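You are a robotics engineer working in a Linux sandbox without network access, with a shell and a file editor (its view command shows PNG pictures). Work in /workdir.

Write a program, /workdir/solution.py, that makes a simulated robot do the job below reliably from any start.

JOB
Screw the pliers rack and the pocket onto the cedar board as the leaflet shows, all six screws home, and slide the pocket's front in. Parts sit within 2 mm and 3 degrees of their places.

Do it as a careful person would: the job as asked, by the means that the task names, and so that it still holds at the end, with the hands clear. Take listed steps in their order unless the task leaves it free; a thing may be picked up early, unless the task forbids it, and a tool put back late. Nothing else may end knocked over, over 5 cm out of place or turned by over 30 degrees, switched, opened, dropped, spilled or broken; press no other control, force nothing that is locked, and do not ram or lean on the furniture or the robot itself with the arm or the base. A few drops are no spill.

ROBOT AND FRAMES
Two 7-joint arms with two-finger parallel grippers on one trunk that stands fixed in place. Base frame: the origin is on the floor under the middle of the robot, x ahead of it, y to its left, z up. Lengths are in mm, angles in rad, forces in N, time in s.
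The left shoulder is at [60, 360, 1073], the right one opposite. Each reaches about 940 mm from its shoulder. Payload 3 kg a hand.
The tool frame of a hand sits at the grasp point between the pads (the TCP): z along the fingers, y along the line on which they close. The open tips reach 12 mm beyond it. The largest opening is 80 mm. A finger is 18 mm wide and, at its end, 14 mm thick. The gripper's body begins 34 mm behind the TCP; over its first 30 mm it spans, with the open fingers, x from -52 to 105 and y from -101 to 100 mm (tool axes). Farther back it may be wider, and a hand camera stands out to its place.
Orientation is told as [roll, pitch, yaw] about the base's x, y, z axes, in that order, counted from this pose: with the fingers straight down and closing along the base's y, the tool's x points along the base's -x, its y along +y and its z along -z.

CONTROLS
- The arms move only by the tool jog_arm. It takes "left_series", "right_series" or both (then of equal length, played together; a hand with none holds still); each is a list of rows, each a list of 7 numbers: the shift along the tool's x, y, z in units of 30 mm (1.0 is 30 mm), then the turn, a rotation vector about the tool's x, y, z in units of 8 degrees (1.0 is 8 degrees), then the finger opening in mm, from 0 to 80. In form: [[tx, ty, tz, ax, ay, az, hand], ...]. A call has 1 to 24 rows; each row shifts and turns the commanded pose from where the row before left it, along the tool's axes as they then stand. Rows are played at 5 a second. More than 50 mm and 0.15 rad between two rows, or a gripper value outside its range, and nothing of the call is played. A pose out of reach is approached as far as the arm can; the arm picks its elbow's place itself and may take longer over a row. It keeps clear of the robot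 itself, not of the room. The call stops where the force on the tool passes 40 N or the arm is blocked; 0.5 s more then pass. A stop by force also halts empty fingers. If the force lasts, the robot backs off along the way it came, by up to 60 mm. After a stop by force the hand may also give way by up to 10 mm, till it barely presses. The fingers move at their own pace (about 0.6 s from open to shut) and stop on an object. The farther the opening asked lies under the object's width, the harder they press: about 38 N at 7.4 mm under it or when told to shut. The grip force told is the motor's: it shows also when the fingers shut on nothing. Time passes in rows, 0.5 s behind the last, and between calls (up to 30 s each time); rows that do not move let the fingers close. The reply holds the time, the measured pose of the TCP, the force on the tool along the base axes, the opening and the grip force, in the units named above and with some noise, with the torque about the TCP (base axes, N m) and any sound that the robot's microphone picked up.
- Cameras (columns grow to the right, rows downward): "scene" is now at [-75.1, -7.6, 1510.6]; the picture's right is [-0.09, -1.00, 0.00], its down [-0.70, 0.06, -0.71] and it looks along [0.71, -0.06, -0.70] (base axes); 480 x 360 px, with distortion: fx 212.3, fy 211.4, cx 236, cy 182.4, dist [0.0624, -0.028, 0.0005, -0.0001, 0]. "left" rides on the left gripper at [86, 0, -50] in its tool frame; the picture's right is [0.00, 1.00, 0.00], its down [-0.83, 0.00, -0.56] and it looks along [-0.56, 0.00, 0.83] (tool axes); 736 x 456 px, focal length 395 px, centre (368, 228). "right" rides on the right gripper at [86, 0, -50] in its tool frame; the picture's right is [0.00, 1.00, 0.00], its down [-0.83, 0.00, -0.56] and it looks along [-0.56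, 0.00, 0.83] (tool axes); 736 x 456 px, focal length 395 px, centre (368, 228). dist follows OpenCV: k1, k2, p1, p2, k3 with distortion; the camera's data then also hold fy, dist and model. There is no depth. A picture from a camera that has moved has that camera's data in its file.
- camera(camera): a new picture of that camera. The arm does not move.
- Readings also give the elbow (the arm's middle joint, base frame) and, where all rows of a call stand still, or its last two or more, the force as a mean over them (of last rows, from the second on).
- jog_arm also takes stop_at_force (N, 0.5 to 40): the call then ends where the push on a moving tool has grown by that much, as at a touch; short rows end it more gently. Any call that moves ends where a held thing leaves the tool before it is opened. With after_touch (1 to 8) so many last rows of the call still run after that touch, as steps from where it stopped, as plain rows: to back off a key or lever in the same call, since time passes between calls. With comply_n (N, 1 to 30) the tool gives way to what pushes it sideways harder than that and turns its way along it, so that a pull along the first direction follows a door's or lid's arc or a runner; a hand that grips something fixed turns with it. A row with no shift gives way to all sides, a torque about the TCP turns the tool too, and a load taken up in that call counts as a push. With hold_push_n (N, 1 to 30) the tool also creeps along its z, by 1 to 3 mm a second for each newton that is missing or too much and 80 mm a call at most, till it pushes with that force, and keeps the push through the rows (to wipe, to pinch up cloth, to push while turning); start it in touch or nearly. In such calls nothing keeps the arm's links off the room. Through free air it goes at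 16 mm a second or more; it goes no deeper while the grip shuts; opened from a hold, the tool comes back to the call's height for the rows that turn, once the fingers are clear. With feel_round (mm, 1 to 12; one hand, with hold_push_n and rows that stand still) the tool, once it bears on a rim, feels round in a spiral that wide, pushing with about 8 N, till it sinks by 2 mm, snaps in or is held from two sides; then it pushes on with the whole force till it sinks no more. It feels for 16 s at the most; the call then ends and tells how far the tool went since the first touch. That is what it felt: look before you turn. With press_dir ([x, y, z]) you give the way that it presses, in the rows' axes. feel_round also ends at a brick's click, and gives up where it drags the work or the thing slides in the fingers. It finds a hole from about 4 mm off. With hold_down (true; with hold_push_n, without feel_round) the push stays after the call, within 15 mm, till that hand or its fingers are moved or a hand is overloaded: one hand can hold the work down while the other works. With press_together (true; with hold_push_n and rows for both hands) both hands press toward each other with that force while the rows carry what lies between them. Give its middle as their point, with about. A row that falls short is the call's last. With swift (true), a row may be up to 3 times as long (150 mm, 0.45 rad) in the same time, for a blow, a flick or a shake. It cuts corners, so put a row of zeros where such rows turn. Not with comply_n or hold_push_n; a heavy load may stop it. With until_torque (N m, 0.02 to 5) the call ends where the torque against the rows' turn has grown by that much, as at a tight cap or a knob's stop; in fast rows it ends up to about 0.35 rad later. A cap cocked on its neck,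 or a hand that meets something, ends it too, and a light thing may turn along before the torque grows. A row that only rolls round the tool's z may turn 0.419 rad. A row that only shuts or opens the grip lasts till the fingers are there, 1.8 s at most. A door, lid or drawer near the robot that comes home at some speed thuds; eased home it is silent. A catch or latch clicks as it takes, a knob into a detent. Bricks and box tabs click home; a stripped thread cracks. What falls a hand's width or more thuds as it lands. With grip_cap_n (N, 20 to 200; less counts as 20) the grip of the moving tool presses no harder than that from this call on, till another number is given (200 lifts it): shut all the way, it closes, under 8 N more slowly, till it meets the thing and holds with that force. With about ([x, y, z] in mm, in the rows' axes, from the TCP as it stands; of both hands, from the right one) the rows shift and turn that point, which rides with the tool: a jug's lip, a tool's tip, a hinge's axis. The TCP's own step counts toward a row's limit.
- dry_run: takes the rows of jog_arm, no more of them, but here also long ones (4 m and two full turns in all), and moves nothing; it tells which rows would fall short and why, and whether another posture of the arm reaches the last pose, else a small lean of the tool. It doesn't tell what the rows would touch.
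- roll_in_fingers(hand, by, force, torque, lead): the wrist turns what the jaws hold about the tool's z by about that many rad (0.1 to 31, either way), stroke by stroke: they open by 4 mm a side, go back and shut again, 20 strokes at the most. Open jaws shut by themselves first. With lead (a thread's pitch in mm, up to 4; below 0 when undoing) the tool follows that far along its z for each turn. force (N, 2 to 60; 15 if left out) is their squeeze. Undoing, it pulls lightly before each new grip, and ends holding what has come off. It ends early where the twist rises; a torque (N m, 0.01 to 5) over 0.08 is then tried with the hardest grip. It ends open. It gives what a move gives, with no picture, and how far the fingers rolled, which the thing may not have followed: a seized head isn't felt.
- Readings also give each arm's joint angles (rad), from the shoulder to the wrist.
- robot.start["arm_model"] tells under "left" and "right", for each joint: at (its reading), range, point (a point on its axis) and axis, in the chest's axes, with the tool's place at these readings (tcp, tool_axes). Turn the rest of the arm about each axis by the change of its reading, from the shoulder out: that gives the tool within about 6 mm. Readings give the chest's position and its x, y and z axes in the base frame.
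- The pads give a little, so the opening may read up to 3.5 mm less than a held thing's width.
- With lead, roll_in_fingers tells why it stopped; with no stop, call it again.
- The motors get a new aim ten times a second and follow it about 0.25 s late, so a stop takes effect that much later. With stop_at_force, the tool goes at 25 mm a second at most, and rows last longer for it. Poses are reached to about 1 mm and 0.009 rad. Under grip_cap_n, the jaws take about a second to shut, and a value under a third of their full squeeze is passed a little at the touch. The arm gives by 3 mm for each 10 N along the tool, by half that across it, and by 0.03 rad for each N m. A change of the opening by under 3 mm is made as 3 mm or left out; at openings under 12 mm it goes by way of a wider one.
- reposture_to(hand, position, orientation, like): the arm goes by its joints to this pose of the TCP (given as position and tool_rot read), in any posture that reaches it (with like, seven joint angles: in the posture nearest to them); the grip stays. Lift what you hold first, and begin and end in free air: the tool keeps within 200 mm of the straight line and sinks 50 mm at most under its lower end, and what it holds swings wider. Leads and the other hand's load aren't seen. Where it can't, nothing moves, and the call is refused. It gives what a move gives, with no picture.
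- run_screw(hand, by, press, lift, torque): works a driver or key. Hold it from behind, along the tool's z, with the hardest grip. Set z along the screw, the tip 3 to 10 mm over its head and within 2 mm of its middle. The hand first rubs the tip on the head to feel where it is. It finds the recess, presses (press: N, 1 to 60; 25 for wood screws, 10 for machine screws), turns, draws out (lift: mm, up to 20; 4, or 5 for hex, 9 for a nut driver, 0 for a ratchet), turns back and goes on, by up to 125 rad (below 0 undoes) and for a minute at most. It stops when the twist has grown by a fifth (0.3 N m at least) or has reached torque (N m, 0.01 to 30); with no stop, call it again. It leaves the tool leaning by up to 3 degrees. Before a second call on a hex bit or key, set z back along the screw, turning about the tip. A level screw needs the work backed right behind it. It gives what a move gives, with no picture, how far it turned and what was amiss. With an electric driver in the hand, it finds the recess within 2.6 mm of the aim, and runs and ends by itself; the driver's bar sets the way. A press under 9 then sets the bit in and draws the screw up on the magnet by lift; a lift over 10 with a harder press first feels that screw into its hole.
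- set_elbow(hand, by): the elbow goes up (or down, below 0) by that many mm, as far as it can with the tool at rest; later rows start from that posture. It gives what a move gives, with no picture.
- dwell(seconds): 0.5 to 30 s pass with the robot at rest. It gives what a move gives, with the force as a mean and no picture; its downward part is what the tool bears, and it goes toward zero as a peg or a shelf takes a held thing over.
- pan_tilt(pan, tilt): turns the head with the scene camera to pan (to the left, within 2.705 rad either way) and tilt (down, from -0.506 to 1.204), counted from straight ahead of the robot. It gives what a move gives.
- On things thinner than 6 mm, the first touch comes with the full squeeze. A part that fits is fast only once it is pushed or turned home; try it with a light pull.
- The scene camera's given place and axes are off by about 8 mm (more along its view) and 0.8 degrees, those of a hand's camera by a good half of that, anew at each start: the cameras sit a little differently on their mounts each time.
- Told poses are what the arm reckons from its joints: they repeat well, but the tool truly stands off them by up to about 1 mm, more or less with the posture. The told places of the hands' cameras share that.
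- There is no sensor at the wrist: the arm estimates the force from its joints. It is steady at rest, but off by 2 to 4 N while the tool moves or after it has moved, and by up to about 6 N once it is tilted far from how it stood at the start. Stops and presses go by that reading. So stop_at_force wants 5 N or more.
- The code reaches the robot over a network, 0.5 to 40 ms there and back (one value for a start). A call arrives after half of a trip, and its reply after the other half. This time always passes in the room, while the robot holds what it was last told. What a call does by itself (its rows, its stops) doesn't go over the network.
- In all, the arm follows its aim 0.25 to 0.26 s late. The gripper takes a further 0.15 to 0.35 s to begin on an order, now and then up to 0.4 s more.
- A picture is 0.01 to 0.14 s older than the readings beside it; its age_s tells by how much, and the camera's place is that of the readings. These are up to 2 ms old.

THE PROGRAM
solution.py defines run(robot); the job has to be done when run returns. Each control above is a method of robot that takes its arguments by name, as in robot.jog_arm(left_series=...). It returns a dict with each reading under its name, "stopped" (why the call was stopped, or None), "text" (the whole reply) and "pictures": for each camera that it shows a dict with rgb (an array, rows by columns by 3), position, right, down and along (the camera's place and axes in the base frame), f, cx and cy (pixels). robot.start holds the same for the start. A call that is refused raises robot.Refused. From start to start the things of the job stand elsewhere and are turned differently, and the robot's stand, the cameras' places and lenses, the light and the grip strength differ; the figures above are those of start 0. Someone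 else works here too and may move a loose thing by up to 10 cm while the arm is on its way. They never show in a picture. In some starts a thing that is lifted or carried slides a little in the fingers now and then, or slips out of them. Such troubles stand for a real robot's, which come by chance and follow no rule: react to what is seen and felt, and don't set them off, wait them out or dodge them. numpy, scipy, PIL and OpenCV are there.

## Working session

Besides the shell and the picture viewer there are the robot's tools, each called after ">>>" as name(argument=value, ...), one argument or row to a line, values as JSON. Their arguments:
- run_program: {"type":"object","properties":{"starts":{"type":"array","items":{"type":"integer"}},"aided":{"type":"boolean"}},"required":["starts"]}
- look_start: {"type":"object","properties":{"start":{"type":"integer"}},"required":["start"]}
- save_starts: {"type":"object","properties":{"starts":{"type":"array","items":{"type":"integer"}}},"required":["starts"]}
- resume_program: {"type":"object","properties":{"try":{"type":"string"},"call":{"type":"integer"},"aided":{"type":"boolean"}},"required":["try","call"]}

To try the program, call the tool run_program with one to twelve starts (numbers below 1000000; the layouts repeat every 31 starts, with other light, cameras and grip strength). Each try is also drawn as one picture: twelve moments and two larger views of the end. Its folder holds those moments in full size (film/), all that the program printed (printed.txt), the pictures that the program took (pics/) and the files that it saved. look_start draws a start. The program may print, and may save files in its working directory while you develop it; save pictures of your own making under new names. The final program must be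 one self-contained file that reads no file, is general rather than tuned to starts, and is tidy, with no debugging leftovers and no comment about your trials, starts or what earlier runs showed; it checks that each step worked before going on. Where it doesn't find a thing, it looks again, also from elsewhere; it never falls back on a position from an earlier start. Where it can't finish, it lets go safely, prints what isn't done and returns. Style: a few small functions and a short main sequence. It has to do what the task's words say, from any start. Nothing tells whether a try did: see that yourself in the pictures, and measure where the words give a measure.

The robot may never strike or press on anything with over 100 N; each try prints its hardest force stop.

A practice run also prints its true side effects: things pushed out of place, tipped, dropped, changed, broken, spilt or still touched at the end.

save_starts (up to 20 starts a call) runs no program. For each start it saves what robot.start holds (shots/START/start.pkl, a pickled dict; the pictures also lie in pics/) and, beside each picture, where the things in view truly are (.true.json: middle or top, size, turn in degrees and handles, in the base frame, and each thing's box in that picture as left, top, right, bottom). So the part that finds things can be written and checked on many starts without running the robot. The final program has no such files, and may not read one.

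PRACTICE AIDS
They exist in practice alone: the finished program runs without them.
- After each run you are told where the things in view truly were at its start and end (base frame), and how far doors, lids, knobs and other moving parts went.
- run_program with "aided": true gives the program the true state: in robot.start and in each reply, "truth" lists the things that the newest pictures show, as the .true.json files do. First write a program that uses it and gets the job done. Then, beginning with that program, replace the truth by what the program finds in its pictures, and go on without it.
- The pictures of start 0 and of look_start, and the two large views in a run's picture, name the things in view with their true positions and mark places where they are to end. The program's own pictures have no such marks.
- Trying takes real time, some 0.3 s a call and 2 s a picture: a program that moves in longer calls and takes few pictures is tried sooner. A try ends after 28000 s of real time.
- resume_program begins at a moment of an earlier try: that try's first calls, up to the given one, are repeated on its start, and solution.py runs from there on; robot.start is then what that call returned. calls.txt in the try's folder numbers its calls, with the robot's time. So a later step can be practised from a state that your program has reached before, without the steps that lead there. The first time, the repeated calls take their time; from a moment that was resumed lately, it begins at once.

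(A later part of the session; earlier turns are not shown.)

```bash
cd /workdir; cat dev/p1.py dev/p2.py
```

```text
"""Builds the holder board of the leaflet: pliers rack, pocket and the pocket's front.

Poses are 4x4 matrices in the base frame (mm, rad). A part's frame lies in the middle of its
underside with x along its length; the board's x runs from the rack to the pocket.
"""
import itertools

import cv2
import numpy as np
from numpy.linalg import inv, norm
from scipy.optimize import least_squares
from scipy.spatial import ConvexHull
from scipy.spatial.transform import Rotation

TABLE = 740.0
DRIVER_GRIP = 196.0
QUARTER = np.pi / 2
UP = np.array([0.0, 0.0, 1.0])
DOWN = np.diag([-1.0, 1.0, -1.0, 1.0])


class Setback(Exception):
    """A step has not worked."""


def require(condition, complaint):
    if not condition:
        raise Setback(complaint)


# ---------------------------------------------------------------- poses

def frame(x=0.0, y=0.0, z=0.0, yaw=0.0, pitch=0.0, roll=0.0):
    pose = np.eye(4)
    pose[:3, :3] = Rotation.from_euler('xyz', [roll, pitch, yaw]).as_matrix()
    pose[:3, 3] = x, y, z
    return pose


def hand_at(point, yaw=0.0, tilt=0.0):
    """Tool pose with the fingers down, turned by yaw and leaning forward by tilt."""
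    return frame(*point, yaw, -tilt) @ DOWN


def apply(pose, points):
    return np.asarray(points, float) @ pose[:3, :3].T + pose[:3, 3]


def raised(pose, height):
    return frame(z=height) @ pose


def yaw_of(pose):
    return np.arctan2(-pose[0, 1], pose[1, 1])


def wrap(angle):
    return (angle + np.pi) % (2 * np.pi) - np.pi


def apart(a, b):
    """Distance and angle between two poses."""
    return norm(a[:3, 3] - b[:3, 3]), Rotation.from_matrix(a[:3, :3].T @ b[:3, :3]).magnitude()


# ---------------------------------------------------------------- shapes of the things

def box(length, width, top, x=0.0, y=0.0, bottom=0.0):
    return np.array([[x - length / 2, y - width / 2, bottom], [x + length / 2, y + width / 2, top]])


def corners(solid):
    return np.array(list(itertools.product(*solid.T)))


def outline(solid):
    return [(a, b) for a, b in itertools.combinations(corners(solid), 2) if (a != b).sum() == 1]


def circle(x, z, radius):
    points = [(x + radius * np.cos(a), radius * np.sin(a), z) for a in np.linspace(0, 2 * np.pi, 17)]
    return list(zip(points, points[1:]))


class Shape:
    """A thing's edges as points with directions, the boxes it fills, and the tint of its upper face."""

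    def __init__(self, name, solids, lines, tint=None, spacing=3.0, face=None, mark=None):
        self.name, self.solids, self.tint, self.mark = name, solids, tint, mark
        self.bounds = np.array([np.min(solids, axis=(0, 1)), np.max(solids, axis=(0, 1))])
        self.size, self.pivot = self.bounds[1] - self.bounds[0], self.bounds.mean(0)
        self.face = self.bounds[1, 2] if face is None else face
        points, directions = [], []
        for a, b in np.array(lines, float):
            count = max(1, int(norm(b - a) / spacing))
            points += [a + (b - a) * (i + 0.5) / count for i in range(count)]
            directions += [(b - a) / norm(b - a)] * count
        self.points, self.directions = np.array(points), np.array(directions)


def plain_shape(name, solid, tint, holes=()):
    rims = [line for x in holes for line in circle(x, solid[1, 2], 4.2)]
    return Shape(name, [solid], outline(solid) + rims, tint, mark=Shape(name, [solid], rims) if holes else None)


def board_shape():
    recesses = [box(33, 73, 19, x, bottom=16) for x in (-145, -5)]
    recesses += [box(27, 57, 19, x, bottom=16) for x in (66, 146)]
    solids = [box(360, 140, 16)]
    for low, high in recesses:
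        x, width = (low[0] + high[0]) / 2, high[0] - low[0]
        solids += [box(width + 8, 4, 19, x, y) for y in (low[1] - 2, high[1] + 2)]
        solids += [box(4, 2 * high[1], 19, side) for side in (low[0] - 2, high[0] + 2)]
    solids += [box(360, 30, 19, y=y) for y in (-55, 55)] + [box(16, 140, 19, x) for x in (-172, 172)]
    lines = [line for solid in [box(360, 140, 19)] + recesses for line in outline(solid)]
    return Shape('board', solids, lines, REDWOOD, spacing=4.0)


def block_shape():
    """The groove runs along the side toward -y."""
    body, groove = box(56, 26, 20), box(56, 6.3, 15.8, y=-9.85, bottom=9.2)
    solids = [box(56, 26, 9.2), box(56, 26, 20, bottom=15.8), box(56, 19.7, 20, y=3.15)]
    notch = [(a, b) for a, b in outline(groove) if a[1] > -12 or a[2] == b[2]]
    lips = Shape('groove', [body], [((-24, -13, z), (24, -13, z)) for z in (9.2, 15.8)])
    return Shape('grooved block', solids, outline(body) + notch + circle(0, 20, 4.2), REDWOOD, 2.0, mark=lips)


def front_shape():
    plate, lip = box(56, 65, 5, x=-5), box(10, 65, 20, x=28)
    return Shape('pocket front', [plate, lip], outline(plate) + outline(lip), PALE, face=5)


def driver_shape():
    """The electric driver from its tip up: the outline that the holding hand sees, the red bar toward -x."""
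    lines = [((-16.5, y, 120), (-16.5, y, 214)) for y in (-20.65, 20.65)] + [((-20.3, -14, 114.45), (-20.3, 14, 114.45))]
    lines += [((-31, y, 106), (-20, y, 106)) for y in (-4, 4)] + [((-31, -2.5, 98.15), (-31, 2.5, 98.15))] * 7
    driver = Shape('driver', [box(38, 38, 220, bottom=114), box(16, 8, 106, x=-22.5, bottom=98.5)], lines, spacing=2.0)
    driver.pivot = np.array([0, 0, DRIVER_GRIP])
    return driver


# Tints against the table's colour, as logarithms: red over green, green over blue, and red alone.
REDWOOD, WALNUT, PALE, TAN = (0.53, 0.27, 0.75), (0.57, 0.04, 0.15), (0.23, -0.04, 0.85), (0.39, 0.15, 0.65)
STEEL, ORANGE = (0.23, -0.13, 0.5), (0.96, 1.0, 0.5)

BOARD, BLOCK, FRONT, DRIVER = board_shape(), block_shape(), front_shape(), driver_shape()
SPACER = plain_shape('spacer', box(72, 32, 20), WALNUT, holes=[20])
BAR = plain_shape('pliers bar', box(186, 24, 14), PALE, holes=[-70, 70])
STAND = plain_shape('screw stand', box(90, 60, 28), TAN)
HOLDER = plain_shape('tool block', box(190, 70, 70), TAN, holes=[-42, 42])
HEAD = Shape('screw', [box(5, 5, 0, bottom=-1)], circle(0, 0, 4.0), STEEL)
PILOTS = np.array([[-145, 20, 16], [-5, 20, 16], [66, 0, 16], [146, 0, 16]], float)


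class Thing:
    """A thing of the job. It rides on its carrier (the board, a hand) if it has one."""

    def __init__(self, shape, pose, carrier=None):
        self.shape, self.known = shape, shape not in (SPACER, BLOCK)
        self.put(pose, carrier)

    def put(self, pose, carrier=None):
        self.carrier, self.local = carrier, pose if carrier is None else inv(carrier.pose) @ pose

    @property
    def pose(self):
        return self.local if self.carrier is None else self.carrier.pose @ self.local

    @property
    def middle(self):
        return apply(self.pose, self.shape.bounds.mean(0))

    @property
    def points(self):
        return apply(self.pose, self.shape.points)

    def distance(self, points):
        """How far these points lie outside its footprint (below 0 inside)."""
        low, high = self.shape.bounds[:, :2]
        local = apply(inv(self.pose), points)[..., :2]
        beyond = np.maximum(low - local, local - high)
        return norm(beyond.clip(0), axis=-1) + beyond.max(-1).clip(None, 0)

    def gap(self, other):
        return min(self.distance(other.points).min(), other.distance(self.points).min())


# ---------------------------------------------------------------- pictures

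def nominal_mount():
    mount, lean = np.eye(4), np.arctan2(0.5613, 0.8277)
    mount[:3] = [[0, -np.cos(lean), -np.sin(lean), 86], [1, 0, 0, 0], [0, -np.sin(lean), np.cos(lean), -50]]
    return mount


def told_tool(picture):
    """The tool pose that goes with the camera place told in a picture."""
    camera = frame(*picture['position'])
    camera[:3, :3] = Rotation.from_matrix(np.column_stack([picture[k] for k in ('right', 'down', 'along')])).as_matrix()
    return camera @ inv(nominal_mount())


def table_colour(picture):
    """The colour of the green table top in a picture that shows much of it."""
    rgb = cv2.blur(np.asarray(picture['rgb'], np.float32), (5, 5)) + 6
    redness = np.log(rgb[..., 0] / rgb[..., 1])
    return np.median(rgb[redness < np.percentile(redness, 10) + 0.06], axis=0)


class View:
    """A picture of a hand's camera. The fingers and the known things hide parts of it."""

    def __init__(self, picture, arm, things):
        self.arm, self.tool, self.things, self.focal = arm, arm.pose, things, picture['f']
        self.centre = np.array([picture['cx'], picture['cy']]) - 0.5
        self.image = cv2.GaussianBlur(np.asarray(picture['rgb'], np.float32), (0, 0), 0.7)
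        self.fingers = [box(24, 34, 14, y=side * (arm.opening / 2 + 15), bottom=-40) for side in (-1, 1)]

    @property
    def camera(self):
        return self.tool @ self.arm.mount

    def project(self, points):
        local = apply(inv(self.camera), points)
        return self.centre + self.focal * local[..., :2] / np.maximum(local[..., 2:], 1.0)

    def on_plane(self, pixels, height):
        """The points at that height which these pixels show."""
        flat = (np.asarray(pixels, float) - self.centre) / self.focal
        rays = np.concatenate([flat, np.ones_like(flat[..., :1])], -1) @ self.camera[:3, :3].T
        return self.camera[:3, 3] + rays * (height - self.camera[2, 3]) / np.minimum(rays[..., 2:], -0.05)

    def sample(self, pixels):
        pixels = pixels.astype(np.float32)
        return cv2.remap(self.image, pixels[..., 0], pixels[..., 1], cv2.INTER_LINEAR, borderMode=cv2.BORDER_REPLICATE)

    def likeness(self, points, tint):
        """How well the colours at a grid of points agree with a tint (0 to 1)."""
        rgb = self.sample(self.project(points))
        logs = np.log((rgb + 6) / self.arm.table_colour)
        misfit = np.dstack([-np.diff(logs), logs[..., 0]]) - tint
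        overexposed = (rgb[..., [0, 1, 0]] > 240) & (misfit < 0)
        return np.exp(-((misfit / np.where(overexposed, 3, 1) / [0.14, 0.18, 0.6]) ** 2).sum(-1))

    def shows(self, points, thing=None, own=()):
        """Which points lie in the picture with nothing in front of them; own stands in for thing."""
        pixels = self.project(points)
        seen = np.all((pixels > 4) & (pixels < np.array(self.image.shape[1::-1]) - 5), axis=-1)
        others = [(other.pose, other.shape.solids) for other in self.things if other is not thing]
        for pose, solids in [(self.tool, self.fingers), *others, *own]:
            eye = apply(inv(pose), self.camera[:3, 3])
            rays = apply(inv(pose), points) - eye + 1e-9
            for low, high in solids:
                a, b = (low + 0.2 - eye) / rays, (high - 0.2 - eye) / rays
                seen &= np.minimum(a, b).max(-1).clip(0) > np.minimum(np.maximum(a, b).min(-1), 1)
        return seen


def grid(pose, half, step):
    """Points of the plane z = 0 of pose, in rows along its x."""
    x, y = np.meshgrid(*[step * np.arange(-(h // step), h // step + 1) for h in np.broadcast_to(half, 2)], indexing='ij')
    return apply(pose, np.dstack([x, y, 0 * x]))


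def edge_profiles(view, thing, pose, free, reach, shape=None):
    """For each visible edge point: the contrast along its normal, and how a change of pose shifts it."""
    shape = shape or thing.shape
    seen = view.shows(apply(pose, shape.points), thing, [(pose, shape.solids)])
    require(seen.sum() >= 10, f'the {shape.name} is not in view')
    points = shape.points[seen]
    pixels = view.project(apply(pose, points))
    along = view.project(apply(pose, points + 0.5 * shape.directions[seen])) - pixels
    normals = along[:, ::-1] * [-1, 1] / (norm(along, axis=1, keepdims=True) + 1e-9)
    units = {name: 1.0 if name in 'xyz' else 2 / shape.size.max() for name in free}
    pivot = frame(*shape.pivot)

    def changed(change):
        return pose @ pivot @ frame(**{n: c * units[n] for n, c in zip(free, change)}) @ inv(pivot)

    shifts = np.stack([((view.project(apply(changed(0.1 * e), points)) - pixels) * normals).sum(1) / 0.1
                       for e in np.eye(len(free))], axis=1)
    span = int(2 * min(np.abs(shifts).sum(1).max() * reach, 150)) + 10
    line = pixels[:, None] + normals[:, None] * (np.arange(-span, span + 1) / 2)[:, None]
    colour = sum(view.sample(line + side * normals[:, None, ::-1] * [-1, 1]) for side in (-1, 0, 1)) / 3
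    slope = norm(colour[:, 2:] - colour[:, :-2], axis=2)
    return slope / (norm(colour[:, span], axis=1, keepdims=True) + 60), shifts, changed


def search_pose(view, thing, pose, free, reach):
    """The pose, within reach (mm), at which the most edges of the thing meet contrast."""
    contrast, shifts, changed = edge_profiles(view, thing, pose, free, reach)
    count = int(np.clip(reach * np.abs(shifts).max() / 1.5, 3, 12))
    width = max(1.0, reach * np.abs(shifts).max() / count)
    merit = cv2.dilate(contrast / (contrast + 0.04), np.ones((1, 2 * int(width / 1.5) + 1)))
    merit = cv2.GaussianBlur(merit, (0, 1), width)
    changes = np.array(list(itertools.product(np.linspace(-reach, reach, 2 * count + 1), repeat=len(free))), np.float32)
    some = np.arange(0, len(shifts), 1 + len(shifts) // 220)
    columns = (2 * changes @ shifts[some].T.astype(np.float32) + merit.shape[1] / 2).astype(np.int32)
    return changed(changes[merit[some, columns.clip(0, merit.shape[1] - 1)].sum(1).argmax()])


def refine_pose(view, thing, pose, free, window):
    """One least-squares step onto the nearest edges; also gives the share of edge points that met one."""
    contrast, shifts, changed = edge_profiles(view, thing, pose, free, 0)
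    offsets = (np.arange(contrast.shape[1]) - contrast.shape[1] // 2) / 2
    left, mid, right = contrast[:, :-2], contrast[:, 1:-1], contrast[:, 2:]
    peaks = (mid >= left) & (mid > right) & (np.abs(offsets[1:-1]) <= window)
    best = (mid * peaks / (1 + (offsets[1:-1] / window) ** 2)).argmax(1)
    left, mid, right, peaks = (a[np.arange(len(best)), best] for a in (left, mid, right, peaks))
    gaps = offsets[1:-1][best] + peaks * (right - left) / 4 / (2 * mid - left - right + 1e-9)
    trust, change = peaks * mid / (mid + 0.04), np.zeros(len(free))
    for _ in range(6):
        weights = trust / (1 + ((gaps - shifts @ change) / (window / 3)) ** 2)
        change = np.linalg.solve((shifts.T * weights) @ shifts + 0.3 * np.eye(len(free)), shifts.T @ (weights * gaps))
    return changed(change), np.mean(peaks & (mid > 0.018) & (np.abs(gaps - shifts @ change) < 1.0))


FLAT = ('x', 'y', 'yaw')
ANYHOW = ('x', 'y', 'z', 'yaw', 'pitch', 'roll')


def fit(view, thing, reach=4.0, free=FLAT, fine=None, start=None):
    """Lays the thing's edges onto the picture. Gives the pose and the match (0 to 1)."""
    pose = thing.pose if start is None else start
    try:
        while reach > 1.0:
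            pose = search_pose(view, thing, pose, free, reach)
            reach /= 3.5
        for window in (3.0, 2.0, 1.5):
            pose, match = refine_pose(view, thing, pose, fine or free, window)
    except Setback:
        return pose, 0.0
    return pose, match


def tint_match(view, thing, pose):
    """How well the visible upper face of the thing, at that pose, has its tint."""
    shape = thing.shape
    points = grid(pose @ frame(z=shape.face), 0.4 * shape.size[:2], shape.size[1] / 8)
    seen = view.shows(points, thing)
    return view.likeness(points, shape.tint)[seen].mean() if seen.any() else 0.0


def confirm(view, thing, reach=6.0):
    """Corrects the thing's pose by the view; False if the view does not show it there."""
    pose, match = fit(view, thing, reach)
    tint = tint_match(view, thing, pose)
    log('confirm', thing.shape.name, desc(pose)[:4], np.round([*apart(pose, thing.pose), match, tint], 2))
    if match < 0.45 or match + tint < 0.9:
        return False
    thing.put(pose, thing.carrier)
    return True


def mark_contrast(view, thing, pose):
    """How clearly the part's hole or groove shows where that pose would have it."""
    try:
        contrast = edge_profiles(view, thing, pose, FLAT, 0, thing.shape.mark)[0]
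    except Setback:
        return 0.0
    middle = contrast.shape[1] // 2
    return contrast[:, middle - 3:middle + 4].max(1).mean()


def patches(view, shape, table):
    """Poses on the table at which a patch has the shape's tint and size, the best first."""
    step = max(2.5, shape.size[1] / 12)
    points = grid(frame(760, view.tool[1, 3], TABLE + shape.face), (260, 480), step)
    likeness = view.likeness(points, shape.tint) * view.shows(points) * (table.margin(points) > -20)
    spread = grid(np.eye(4), norm(shape.size[:2]) / 2 + 5 * step, step)
    yaws, scores = np.linspace(-np.pi, 0, 36, endpoint=False), []
    for yaw in yaws:
        distance = Thing(shape, frame(yaw=yaw)).distance(spread) / step
        inside, around = (0.5 - distance).clip(0, 1), (distance > 1) & (distance < 4)
        scores.append(cv2.filter2D(likeness, -1, inside / inside.sum() - around / around.sum(),
                                   borderType=cv2.BORDER_CONSTANT))
    score, turn = np.max(scores, axis=0), np.argmax(scores, axis=0)
    peaks = np.argwhere((score > 0.25) & (score == cv2.dilate(score, np.ones((11, 11)))))
    return [(score[i, j], frame(*points[i, j, :2], TABLE, yaws[turn[i, j]]))
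            for i, j in sorted(peaks, key=lambda peak: -score[tuple(peak)])[:4]]


def sightings(view, shape, table):
    """Things of this shape that the view shows on the table, each with its merit."""
    found = []
    for score, pose in patches(view, shape, table):
        thing = Thing(shape, pose)
        turns = range(4) if shape is FRONT else (0, 2)
        pose, match = max((fit(view, thing, 10, start=pose @ frame(yaw=QUARTER * k)) for k in turns), key=lambda f: f[1])
        if match > 0.45 and tint_match(view, thing, pose) > 0.3:
            found.append((score + match, Thing(shape, pose)))
    return found


class Table:
    """The part of the table top that has been seen."""

    def __init__(self, views):
        seen = []
        for view in views:
            points = grid(frame(750, 0, TABLE), (350, 800), 8)
            green = (view.likeness(points, (0, 0, -0.1)) > 0.35) & view.shows(points)
            green = cv2.morphologyEx(green.astype(np.uint8), cv2.MORPH_OPEN, np.ones((4, 4)))
            _, labels, stats, _ = cv2.connectedComponentsWithStats(green)
            require(len(stats) > 1, 'the table is not in view')
            seen.append(points[labels == 1 + stats[1:, cv2.CC_STAT_AREA].argmax(), :2])
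        self.edges = ConvexHull(np.vstack(seen)).equations

    def margin(self, points):
        """How far these points lie inside its edges."""
        return -(np.asarray(points)[..., :2] @ self.edges[:, :2].T + self.edges[:, 2]).max(-1)


def pilot_pixel(view, guess):
    """Where the picture shows a pilot hole, a dark dot near that point; None if there is none."""
    points = grid(frame(*guess), 7, 0.2)
    if not view.shows(points[::70, ::70] + 4 * UP).all():
        return None
    red = view.sample(view.project(points))[..., 0]
    smooth = cv2.GaussianBlur(np.log(red + 10), (0, 0), 5)
    xx, yy, xy = (cv2.Sobel(smooth, -1, *order)[14:-14, 14:-14] for order in ((2, 0), (0, 2), (1, 1)))
    hollow = (xx + yy) / 2 - np.hypot((xx - yy) / 2, xy)
    if hollow.max() < 0.006:
        return None
    i, j = np.unravel_index(hollow.argmax(), hollow.shape)
    patch, places = red[i:i + 29, j:j + 29], points[i:i + 29, j:j + 29]
    weights = (0.85 * np.median(patch) - patch).clip(1e-6) * (norm(places - places[14, 14], axis=-1) < 2.8)
    return view.project(np.average(places.reshape(-1, 3), axis=0, weights=weights.ravel()))


# ---------------------------------------------------------------- arms

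class Arm:
    """An arm with its gripper and hand camera."""

    def __init__(self, robot, side):
        self.robot, self.side, self.sign = robot, side, 1 if side == 'left' else -1
        self.shoulder = np.array([60.0, 360.0 * self.sign, 1073.0])
        self.rest = hand_at((560, 450 * self.sign, 1080))
        self.grip, self.mount = 80.0, nominal_mount()
        self.note(robot.start)
        picture = robot.start['pictures'][side]
        self.camera_shift = frame(*(self.pose - told_tool(picture))[:3, 3])
        self.table_colour = table_colour(picture)

    def note(self, reply):
        roll, pitch, yaw = reply[f'{self.side}_tool_rot']
        self.pose = frame(*reply[f'{self.side}_position'], yaw, pitch, roll) @ DOWN
        self.opening, self.force = reply[f'{self.side}_opening'], np.array(reply[f'{self.side}_wrist_force'])
        return reply

    @property
    def height(self):
        return self.pose[2, 3]

    def bearing(self, point):
        return np.arctan2(*(point[:2] - self.shoulder[:2])[::-1])

    def twist(self, pose):
        """The hand's yaw against the arm's direction, as the wrist has to wind it."""
        middle = -0.79 * self.sign
        return middle + wrap(yaw_of(pose) - self.bearing(pose[:3, 3]) - middle)

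    def slack(self, pose):
        """How far (mm) the pose lies within the arm's reach."""
        wrist = apply(pose, [0, 0, -207]) - self.shoulder
        wound = abs(self.twist(pose) + 0.79 * self.sign)
        return min(715 - np.hypot(norm(wrist[:2]) - 88, wrist[2]), 200 * (2.7 - wound))

    def way(self, start, goal, count):
        """Poses from start to goal, the wrist turning the way round that it can."""
        ends = [[*pose[:3, 3], self.twist(pose) + self.bearing(pose[:3, 3]),
                 *Rotation.from_matrix((pose @ DOWN)[:3, :3]).as_euler('xyz')[1::-1]] for pose in (start, goal)]
        return [frame(*numbers) @ DOWN for numbers in np.linspace(*ends, count + 1)[1:]]

    def steps(self, start, goal, pace):
        angle = sum(apart(a, b)[1] for a, b in itertools.pairwise([start, *self.way(start, goal, 4)]))
        return 1 + int(max(apart(start, goal)[0] / pace, angle / min(0.13, pace / 100)))

    def rows(self, poses):
        changes = [inv(a) @ b for a, b in itertools.pairwise([self.pose, *poses])]
        return [[*(change[:3, 3] / 30).tolist(), *(Rotation.from_matrix(change[:3, :3]).as_rotvec(True) / 8).tolist(),
                 float(self.grip)] for change in changes]

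    def jog(self, rows, **options):
        """Plays rows; gives why they were stopped, if they were."""
        for first in range(0, len(rows), 24):
            reply = self.note(self.robot.jog_arm(**{f'{self.side}_series': rows[first:first + 24]}, **options))
            if reply['stopped']:
                return reply['stopped']
        return None

    def probe(self, *goals, pace=40.0, **options):
        """Goes through these poses, pace mm a row, and comes to rest; gives why it was stopped, if it was."""
        poses = [self.pose]
        for goal in goals:
            poses += self.way(poses[-1], goal, self.steps(poses[-1], goal, pace))
        return self.jog(self.rows(poses[1:] + poses[-1:]), **options)

    def move(self, *goals, **options):
        require(not self.probe(*goals, **options), f'the {self.side} hand has met something')

    def travel(self, goal, height):
        """Goes to a pose at no less than that height on the way."""
        over = [raised(pose, max(0, height - pose[2, 3])) for pose in (self.pose, goal)]
        self.move(*over, goal)
        if apart(self.pose, goal)[0] > 3:
            self.move(goal)
        require(apart(self.pose, goal)[0] < 6, f'the {self.side} hand does not get to its place')

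    def settle(self, goal, points, within):
        """Comes to a pose until these points (tool frame) lie that near their places, seen from above."""
        aim = goal
        for _ in range(10):
            self.move(raised(aim, 5), aim, pace=12)
            if norm((apply(self.pose, points) - apply(goal, points))[:, :2], axis=1).max() < within:
                break
            aim, within = self.way(goal, self.pose, 3)[0], within + 0.03

        self.grip = opening
        self.jog(self.rows([self.pose] * (3 + int(abs(opening - self.opening) / 25))))

    def press(self, force, rows=3, **options):
        """Pushes straight down with that force."""
        down = (-self.pose[2, :3]).tolist()
        return self.jog(self.rows([self.pose] * rows), hold_push_n=force, press_dir=down, **options)

    def look(self, things):
        picture = self.robot.camera(camera=self.side)['pictures'][self.side]
        self.pose = self.camera_shift @ told_tool(picture)
        return View(picture, self, things)

    def sight(self, target, distance, yaw, tilt=0.0):
        """A pose in reach from which the camera looks at target."""
        for more, lean in itertools.product((0, 50, 100, 200), np.arange(tilt, tilt + 0.5, 0.05)):
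            pose = hand_at((0, 0, 0), yaw, lean)
            pose[:3, 3] = target - apply(pose @ self.mount, [0, 0, distance + more])
            if self.slack(pose) > 8 and pose[2, 3] > TABLE + 75:
                return pose
        raise Setback(f'the {self.side} camera cannot be brought to look there')
```

```bash
cd /workdir; cat dev/p3.py dev/p4.py
```

```text
# ---------------------------------------------------------------- finding the things

PARTS = [BAR, FRONT, SPACER, SPACER, BLOCK, BLOCK]
WANTED = [BOARD, HOLDER, STAND, *PARTS]
OUTLOOKS = [(500, 220, 1100), (540, 340, 1060), (560, 140, 1080), (420, 260, 1140)]


class Bench:
    """The robot's two arms and what is known of the table and the things on it."""

    def __init__(self, robot):
        self.robot, self.things, self.lost, self.table, self.loaded = robot, [], [], None, False
        self.arms = self.left, self.right = Arm(robot, 'left'), Arm(robot, 'right')

    def all(self, shape):
        return [thing for thing in self.things if thing.shape is shape]

    def one(self, shape):
        return self.all(shape)[0]

    def loose(self):
        return [thing for thing in self.things if thing.shape in PARTS and thing.carrier is None]

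    def held(self, arm):
        return next((thing for thing in self.things if thing.carrier is arm), None)

    def use(self, arm):
        """Gets the other arm out of this one's way."""
        other = self.left if arm is self.right else self.right
        if apart(other.pose, other.rest)[0] > 10:
            other.travel(other.rest, other.height if other.height > TABLE + 260 else TABLE + 130)
        return arm

    def missing(self):
        return [shape for i, shape in enumerate(WANTED) if len(self.all(shape)) <= WANTED[:i].count(shape)]


def move_both(bench, ways, pace=40.0, **options):
    """Takes both hands through their poses in step."""
    poses = [[arm.pose] for arm in bench.arms]
    for goals in zip(*ways):
        count = max(arm.steps(way[-1], goal, pace) for arm, way, goal in zip(bench.arms, poses, goals))
        for arm, way, goal in zip(bench.arms, poses, goals):
            way += arm.way(way[-1], goal, count)
    series = {f'{arm.side}_series': arm.rows(way[1:] + way[-1:]) for arm, way in zip(bench.arms, poses)}
    for first in range(0, len(poses[0]), 24):
        reply = bench.robot.jog_arm(**{name: rows[first:first + 24] for name, rows in series.items()}, **options)
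        for arm in bench.arms:
            arm.note(reply)
        require(not reply['stopped'], f'the hands were stopped: {reply["stopped"]}')


def add_sightings(bench, views):
    """Adds the things that are still missing and show in these views."""
    for shape in dict.fromkeys(bench.missing()):
        found = [sighting for view in views for sighting in sightings(view, shape, bench.table)]
        for _, thing in sorted(found, key=lambda sighting: -sighting[0]):
            if shape in bench.missing() and all(thing.gap(other) > -6 for other in bench.things):
                bench.things.append(thing)


def survey(bench):
    """Finds the table and all things of the job, from one outlook after another."""
    views = []
    for x, y, z in OUTLOOKS:
        move_both(bench, [[hand_at((x, y * arm.sign, z))] for arm in bench.arms])
        views += [arm.look(bench.things) for arm in bench.arms]
        bench.table = Table(views)
        add_sightings(bench, views[-2:])
        if not bench.missing():
            return
    raise Setback('not found: ' + ', '.join(shape.name for shape in bench.missing()))


def calibrate(bench, arm):
    """Works out how the hand's camera sits on its mount, from several looks at the pilot holes."""
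    board = bench.one(BOARD)
    bench.use(arm)
    target = apply(board.pose, [-55 if arm is bench.left else 50, 10, 16])
    ahead, dots = (arm.bearing(target) + yaw_of(board.pose) + QUARTER) / 2, []
    for turn, distance, tilt in [(0, 340, -0.3), (0.8, 270, 0), (0, 270, 0.25), (-0.8, 270, 0), (0, 210, -0.2)]:
        arm.travel(arm.sight(target, distance, ahead + turn, tilt), 0)
        view = arm.look(bench.things)
        pose, match = fit(view, board, 14, fine=ANYHOW)
        pixels = [pilot_pixel(view, point) for point in apply(pose, PILOTS)] if match > 0.4 else []
        dots += [(view, hole, pixel) for hole, pixel in zip(PILOTS, pixels) if pixel is not None]
    require(len(dots) >= 10, 'the pilot holes of the board are not seen')
    start = board.pose

    def misses(numbers):
        arm.mount = nominal_mount() @ frame(*numbers[:3], *numbers[3:6] / 200)
        board.put(start @ frame(*numbers[6:9], numbers[9] / 200))
        seen = [(view.on_plane(pixel, board.pose[2, 3] + hole[2]) - apply(board.pose, hole))[:2]
                for view, hole, pixel in dots]
        return np.concatenate([*seen, 0.02 * numbers[:6], 0.2 * numbers[8:9]])

    result = least_squares(misses, least_squares(misses, np.zeros(10), loss='soft_l1').x, loss='cauchy', f_scale=0.25)
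    log('calib', arm.side, len(dots), result.x.round(2), np.percentile(np.abs(result.fun[:-7]), [50, 90, 100]).round(2))
    require(np.percentile(np.abs(misses(result.x)), 80) < 0.5, f'the looks of the {arm.side} camera do not agree')
    board.put(raised(board.pose, TABLE - board.pose[2, 3]))


def inspect(bench, part):
    """Looks at a spacer or block from both sides to tell which way round it lies."""
    arm, views = bench.use(bench.left), []
    along = wrap(2 * (yaw_of(part.pose) - arm.bearing(part.middle))) / 2 + arm.bearing(part.middle)
    for turn in (-0.7, 0.7) if part.shape is BLOCK else (0,):
        arm.travel(arm.sight(part.middle, 190, along + turn, 0.15 if turn else -0.2), TABLE + 90)
        views.append(arm.look(bench.things))
        require(confirm(views[-1], part, 12), f'a {part.shape.name} is not where it was seen')
    poses = [part.pose, part.pose @ frame(yaw=np.pi)]
    marks = [max(mark_contrast(view, part, pose) for view in views) for pose in poses]
    log('marks', part.shape.name, np.round(marks, 3))
    require(max(marks) > 1.5 * min(marks), f'it is not clear which way round a {part.shape.name} lies')
    part.put(poses[np.argmax(marks)])
    part.known = True


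# ---------------------------------------------------------------- handling the parts

CARRY = TABLE + 95


def grips(shape, tilt):
    """Ways to hold a part: the tool's pose in the part's frame, and the width between the pads."""
    near = frame(-20 if tilt else 0, 0, 4 * tilt) @ hand_at((0, 0, 0), 0, tilt)
    if shape is FRONT:
        return [(frame(28, 0, 19.5, yaw) @ near, 10) for yaw in (QUARTER, -QUARTER)] + \
               [(hand_at((28, 0, 18), yaw, tilt), 65) for yaw in (0, np.pi)]
    return [(frame(0, 0, min(18, shape.size[2] + 1), yaw) @ near, shape.size[1]) for yaw in (0, np.pi)]


def finger_room(bench, part, hand, width):
    """The free room beside the part where the fingers of that hand pose go."""
    pads = apply(hand, [(x, side * width / 2, 6) for x in (-10, 0, 10) for side in (-1, 1)])
    higher = [thing for thing in bench.things if thing is not part and thing.points[:, 2].max() > hand[2, 3] - 13.5]
    return min(thing.distance(pads).min() for thing in higher)


def choose_grip(bench, part, goals=None):
    """The handiest upright grip for taking the part to one of the goals; with none, a leaning one will do."""
    arm, options = bench.left, []
    for tilt in [0] if goals else np.arange(0, 0.56, 0.05):
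        for (grip, width), goal in itertools.product(grips(part.shape, tilt), goals or [part.pose]):
            hands = [part.pose @ grip, goal @ grip]
            room = finger_room(bench, part, hands[0], width)
            if min(map(arm.slack, hands)) > 0 and room > 19:
                cost = 5 * tilt + sum(abs(arm.twist(hand)) for hand in hands) + (room < 24) + (width > 60)
                options.append((cost, grip, width, goal))
    return min(options, key=lambda option: option[0])[1:] if options else None


def check_hold(bench, arm, view):
    """Measures how the part lies in the fingers."""
    part = bench.held(arm)
    require(arm.opening > part.width - 4, f'the {part.shape.name} has slipped out of the fingers')
    pose, match = fit(view, part, 5, ('x', 'z', 'pitch') if part.width > 10 else ('y', 'z', 'roll'), ANYHOW)
    log('hold', part.shape.name, desc(inv(part.pose) @ pose), round(match, 2))
    require(match > 0.4, f'the {part.shape.name} is not seen in the fingers')
    part.put(pose, arm)


def pick(bench, arm, part, grip, width):
    """Takes a part after a last look at it, and lifts it."""
    arm.grip = min(80.0, width + 2 * np.clip(finger_room(bench, part, part.pose @ grip, width) - 18, 3.5, 12))
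    arm.travel(raised(part.pose @ grip, 45), CARRY)
    require(confirm(arm.look(bench.things), part, 8), f'the {part.shape.name} is not where it was seen')
    hand = part.pose @ grip
    arm.settle(raised(hand, 25), [(20, 0, 0), (-20, 0, 0)], 0.8)
    arm.move(raised(hand, 6), pace=8)
    arm.move(hand, pace=2, stop_at_force=15)
    arm.set_grip(0)
    require(abs(arm.opening - width + 0.5) < 3, f'the fingers have not closed on the {part.shape.name}')
    part.put(arm.pose @ inv(grip), arm)
    part.width = width
    arm.move(raised(hand, 40), pace=10)
    require(arm.opening > width - 4, f'the {part.shape.name} has slipped out of the fingers')


def let_go(bench, arm, carrier=None):
    """Opens the fingers a little and lifts the hand off its part."""
    part = bench.held(arm)
    part.put(part.pose, carrier)
    arm.set_grip(min(80.0, part.width + 9))
    arm.move(raised(arm.pose, 50), pace=15)


def lower(bench, arm, goal):
    """Sets the held part down at goal with a light push; gives how far above it the part has stayed."""
    part = bench.held(arm)
    hand = goal @ inv(part.local)
    arm.move(raised(hand, 0.5), pace=2)
    arm.press(7)
    return arm.height - hand[2, 3]


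def free_spot(bench, part, grip, lane):
    """The nearest pose on the table where the part lies clear of everything and is easy to take again."""
    arm, others = bench.left, [thing for thing in bench.things if thing is not part] + list(lane)
    spots = [frame(x, y, TABLE, yaw - yaw_of(grip)) for x in range(560, 840, 20) for y in range(100, 640, 20)
             for yaw in ((0, -0.8, -QUARTER) if part.shape is BAR else (0,))]
    for room in (36, 26):
        for spot in sorted(spots, key=lambda spot: apart(spot, part.pose)[0]):
            parked = Thing(part.shape, spot)
            if (arm.slack(hand_at(parked.middle)) > 40 and bench.table.margin(parked.points).min() > room - 12
                    and all(parked.gap(other) > room for other in others)):
                return spot
    raise Setback(f'there is no free spot for the {part.shape.name}')


def park(bench, part, lane=()):
    """Moves a part to a free spot that is well within reach and off the board's lane."""
    arm, choice = bench.use(bench.left), choose_grip(bench, part)
    require(choice, f'the {part.shape.name} cannot be reached')
    spot = free_spot(bench, part, choice[0], lane)
    log('park', part.shape.name, desc(part.pose), desc(spot))
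    pick(bench, arm, part, *choice[:2])
    arm.travel(raised(spot @ choice[0], 40), CARRY)
    check_hold(bench, arm, arm.look(bench.things))
    arm.move(raised(spot @ inv(part.local), 6), pace=10)
    require(abs(lower(bench, arm, spot)) < 4, f'the {part.shape.name} has not come down on the table')
    let_go(bench, arm)
    part.put(spot)


def offset(part, place):
    """How far the part's corners lie from that pose: sideways, and up or down."""
    points = corners(part.shape.bounds)
    gaps = apply(part.pose, points) - apply(place, points)
    return norm(gaps[:, :2], axis=1).max(), np.abs(gaps[:, 2]).max()


def fetch(bench, shape, goal):
    """Takes the handiest loose part of that shape. Gives it, and the turn by which it may differ from goal."""
    parts = [part for part in bench.loose() if part.shape is shape]
    for part in parts:
        if not part.known:
            inspect(bench, part)
    goals = [goal, goal @ frame(yaw=np.pi)] if shape is BAR else [goal]
    part = min(parts, key=lambda part: round(abs(wrap(yaw_of(part.pose) - yaw_of(goal))) / np.pi) * 1000
               + norm(part.middle - goal[:3, 3]))
    if not choose_grip(bench, part, goals):
        park(bench, part)
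    choice = choose_grip(bench, part, goals)
    require(choice, f'the {shape.name} cannot be taken to its place')
    pick(bench, bench.use(bench.left), part, *choice[:2])
    return part, inv(goal) @ choice[2]


def mount(bench, shape, place):
    """Sets a part on its place, which is told in the board's frame."""
    arm, board = bench.left, bench.one(BOARD)
    part, turn = fetch(bench, shape, board.pose @ place)
    place = place @ turn
    arm.travel(frame(-10, 30, 40) @ board.pose @ place @ inv(part.local), CARRY + 15)
    view = arm.look(bench.things)
    check_hold(bench, arm, view)
    require(confirm(view, board), 'the board is not where it was seen')
    goal = board.pose @ place
    arm.settle(raised(goal @ inv(part.local), 6), apply(part.local, corners(shape.bounds)[::2]), 0.3)
    proud = lower(bench, arm, goal)
    log('proud', round(proud, 2), offset(part, goal))
    if proud > 1.5 and shape in (SPACER, BLOCK):
        arm.press(10, feel_round=2.5)
        log('felt', offset(part, goal))
    let_go(bench, arm)
    view = arm.look(bench.things)
    part.put(goal, board)
    require(confirm(view, board), 'the board is not where it was seen')
    pose, match = fit(view, part, 4, fine=ANYHOW)
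    part.put(pose)
    aside, above = offset(part, board.pose @ place)
    log('mounted', shape.name, desc(inv(board.pose @ place) @ pose), np.round([aside, above, match], 2))
    require(match > 0.45 and aside < 1.6 and above < 1.6, f'the {shape.name} does not sit in its place')
    part.put(board.pose @ place, board)


# ---------------------------------------------------------------- bringing the board within reach

DRIVER_TILT, TIP_CARRY = 0.3, TABLE + 103


def board_slack(bench, pose):
    """How well both hands reach all their work on a board at that pose."""
    block = hand_at(apply(pose, (146, 0, 34)), yaw_of(pose) + QUARTER)
    screw = apply(pose, (-145, 20, TIP_CARRY + DRIVER_GRIP - TABLE))
    entry = hand_at(apply(pose, (106, 100, 45)), yaw_of(pose) + np.pi)
    right = bench.right
    return min(bench.left.slack(block), right.slack(hand_at(screw, right.bearing(screw), DRIVER_TILT)), right.slack(entry))


def lane_of(start, goal, bend):
    """The board on its way to goal; bend makes it go more sideways first."""
    turn, shift = wrap(yaw_of(goal) - yaw_of(start)), goal[:3, 3] - start[:3, 3]
    shares = np.linspace(0, 1, 11)
    return [Thing(BOARD, frame(*start[:3, 3] + shift * [t - bend * t * (1 - t), t + bend * t * (1 - t), 0],
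                               yaw_of(start) + t * turn)) for t in shares]


def in_the_way(thing, lane, room):
    gaps = [thing.gap(board) for board in lane]
    return gaps[-1] < room or min(gaps) < min(room, gaps[0] - 2)


def plan_lane(bench):
    """The board's way to where both hands reach it, past the stand and the tool block."""
    start, fixed = bench.one(BOARD).pose, bench.all(STAND) + bench.all(HOLDER)
    goals = [frame(x, y, TABLE, np.radians(yaw)) for x in range(640, 720, 10) for y in range(-10, 90, 10)
             for yaw in range(-102, -77, 4)]
    rated = [(min(board_slack(bench, goal), 18) - 0.03 * apart(start, goal)[0] - 5 * apart(start, goal)[1], goal)
             for goal in goals if board_slack(bench, goal) > 2
             and bench.table.margin(apply(goal, corners(BOARD.bounds))).min() > 0]
    for (_, goal), bend in itertools.product(sorted(rated, key=lambda rating: -rating[0]), (0, 0.5, 1)):
        lane = lane_of(start, goal, bend)
        if not any(in_the_way(thing, lane, 16) for thing in fixed):
            return lane
    raise Setback('there is no room for the board within reach of both hands')


def drag(bench, lane):
    """Draws the board along the lane with a fingertip of each hand pressed on it."""
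    for tilt in np.arange(0, 0.5, 0.05):
        touches = [hand_at((x, -54, 31), QUARTER, tilt) for x in (-150, 112)]
        if all(arm.slack(raised(lane[0].pose @ touch, 20)) > 4 for arm, touch in zip(bench.arms, touches)):
            break
    for arm in bench.arms:
        arm.grip = 0.0
    for height, pace in [(150, 40), (20, 25), (2, 5)]:
        move_both(bench, [[raised(lane[0].pose @ touch, height)] for touch in touches], pace)
    move_both(bench, [[arm.pose] * 3 for arm in bench.arms], hold_push_n=10)
    board, pressed = bench.one(BOARD), [inv(lane[0].pose) @ arm.pose for arm in bench.arms]
    move_both(bench, [[step.pose @ touch for step in lane[1:]] for touch in pressed], 15, hold_push_n=10)
    board.put(lane[-1].pose)
    move_both(bench, [[raised(arm.pose, 120)] for arm in bench.arms])


def see_board(bench):
    arm, board = bench.use(bench.left), bench.one(BOARD)
    arm.travel(arm.sight(board.middle, 330, yaw_of(board.pose) + QUARTER), CARRY + 40)
    require(confirm(arm.look(bench.things), board, 16), 'the board is not where it was seen')


def bring_board(bench):
    """Clears a lane and draws the board to where both hands reach all of it."""
    board = bench.one(BOARD)
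    if board_slack(bench, board.pose) > 1:
        return
    lane = plan_lane(bench)
    log('lane', desc(lane[0].pose), desc(lane[-1].pose), board_slack(bench, lane[-1].pose))
    for part in sorted(bench.loose(), key=lambda part: part.middle[0]):
        if in_the_way(part, lane, 26):
            park(bench, part, lane)
    see_board(bench)
    require(apart(board.pose, lane[0].pose)[0] < 8, 'the board has been moved')
    drag(bench, lane)
    see_board(bench)
    require(board_slack(bench, board.pose) > 1, 'the board has not come within reach')
```

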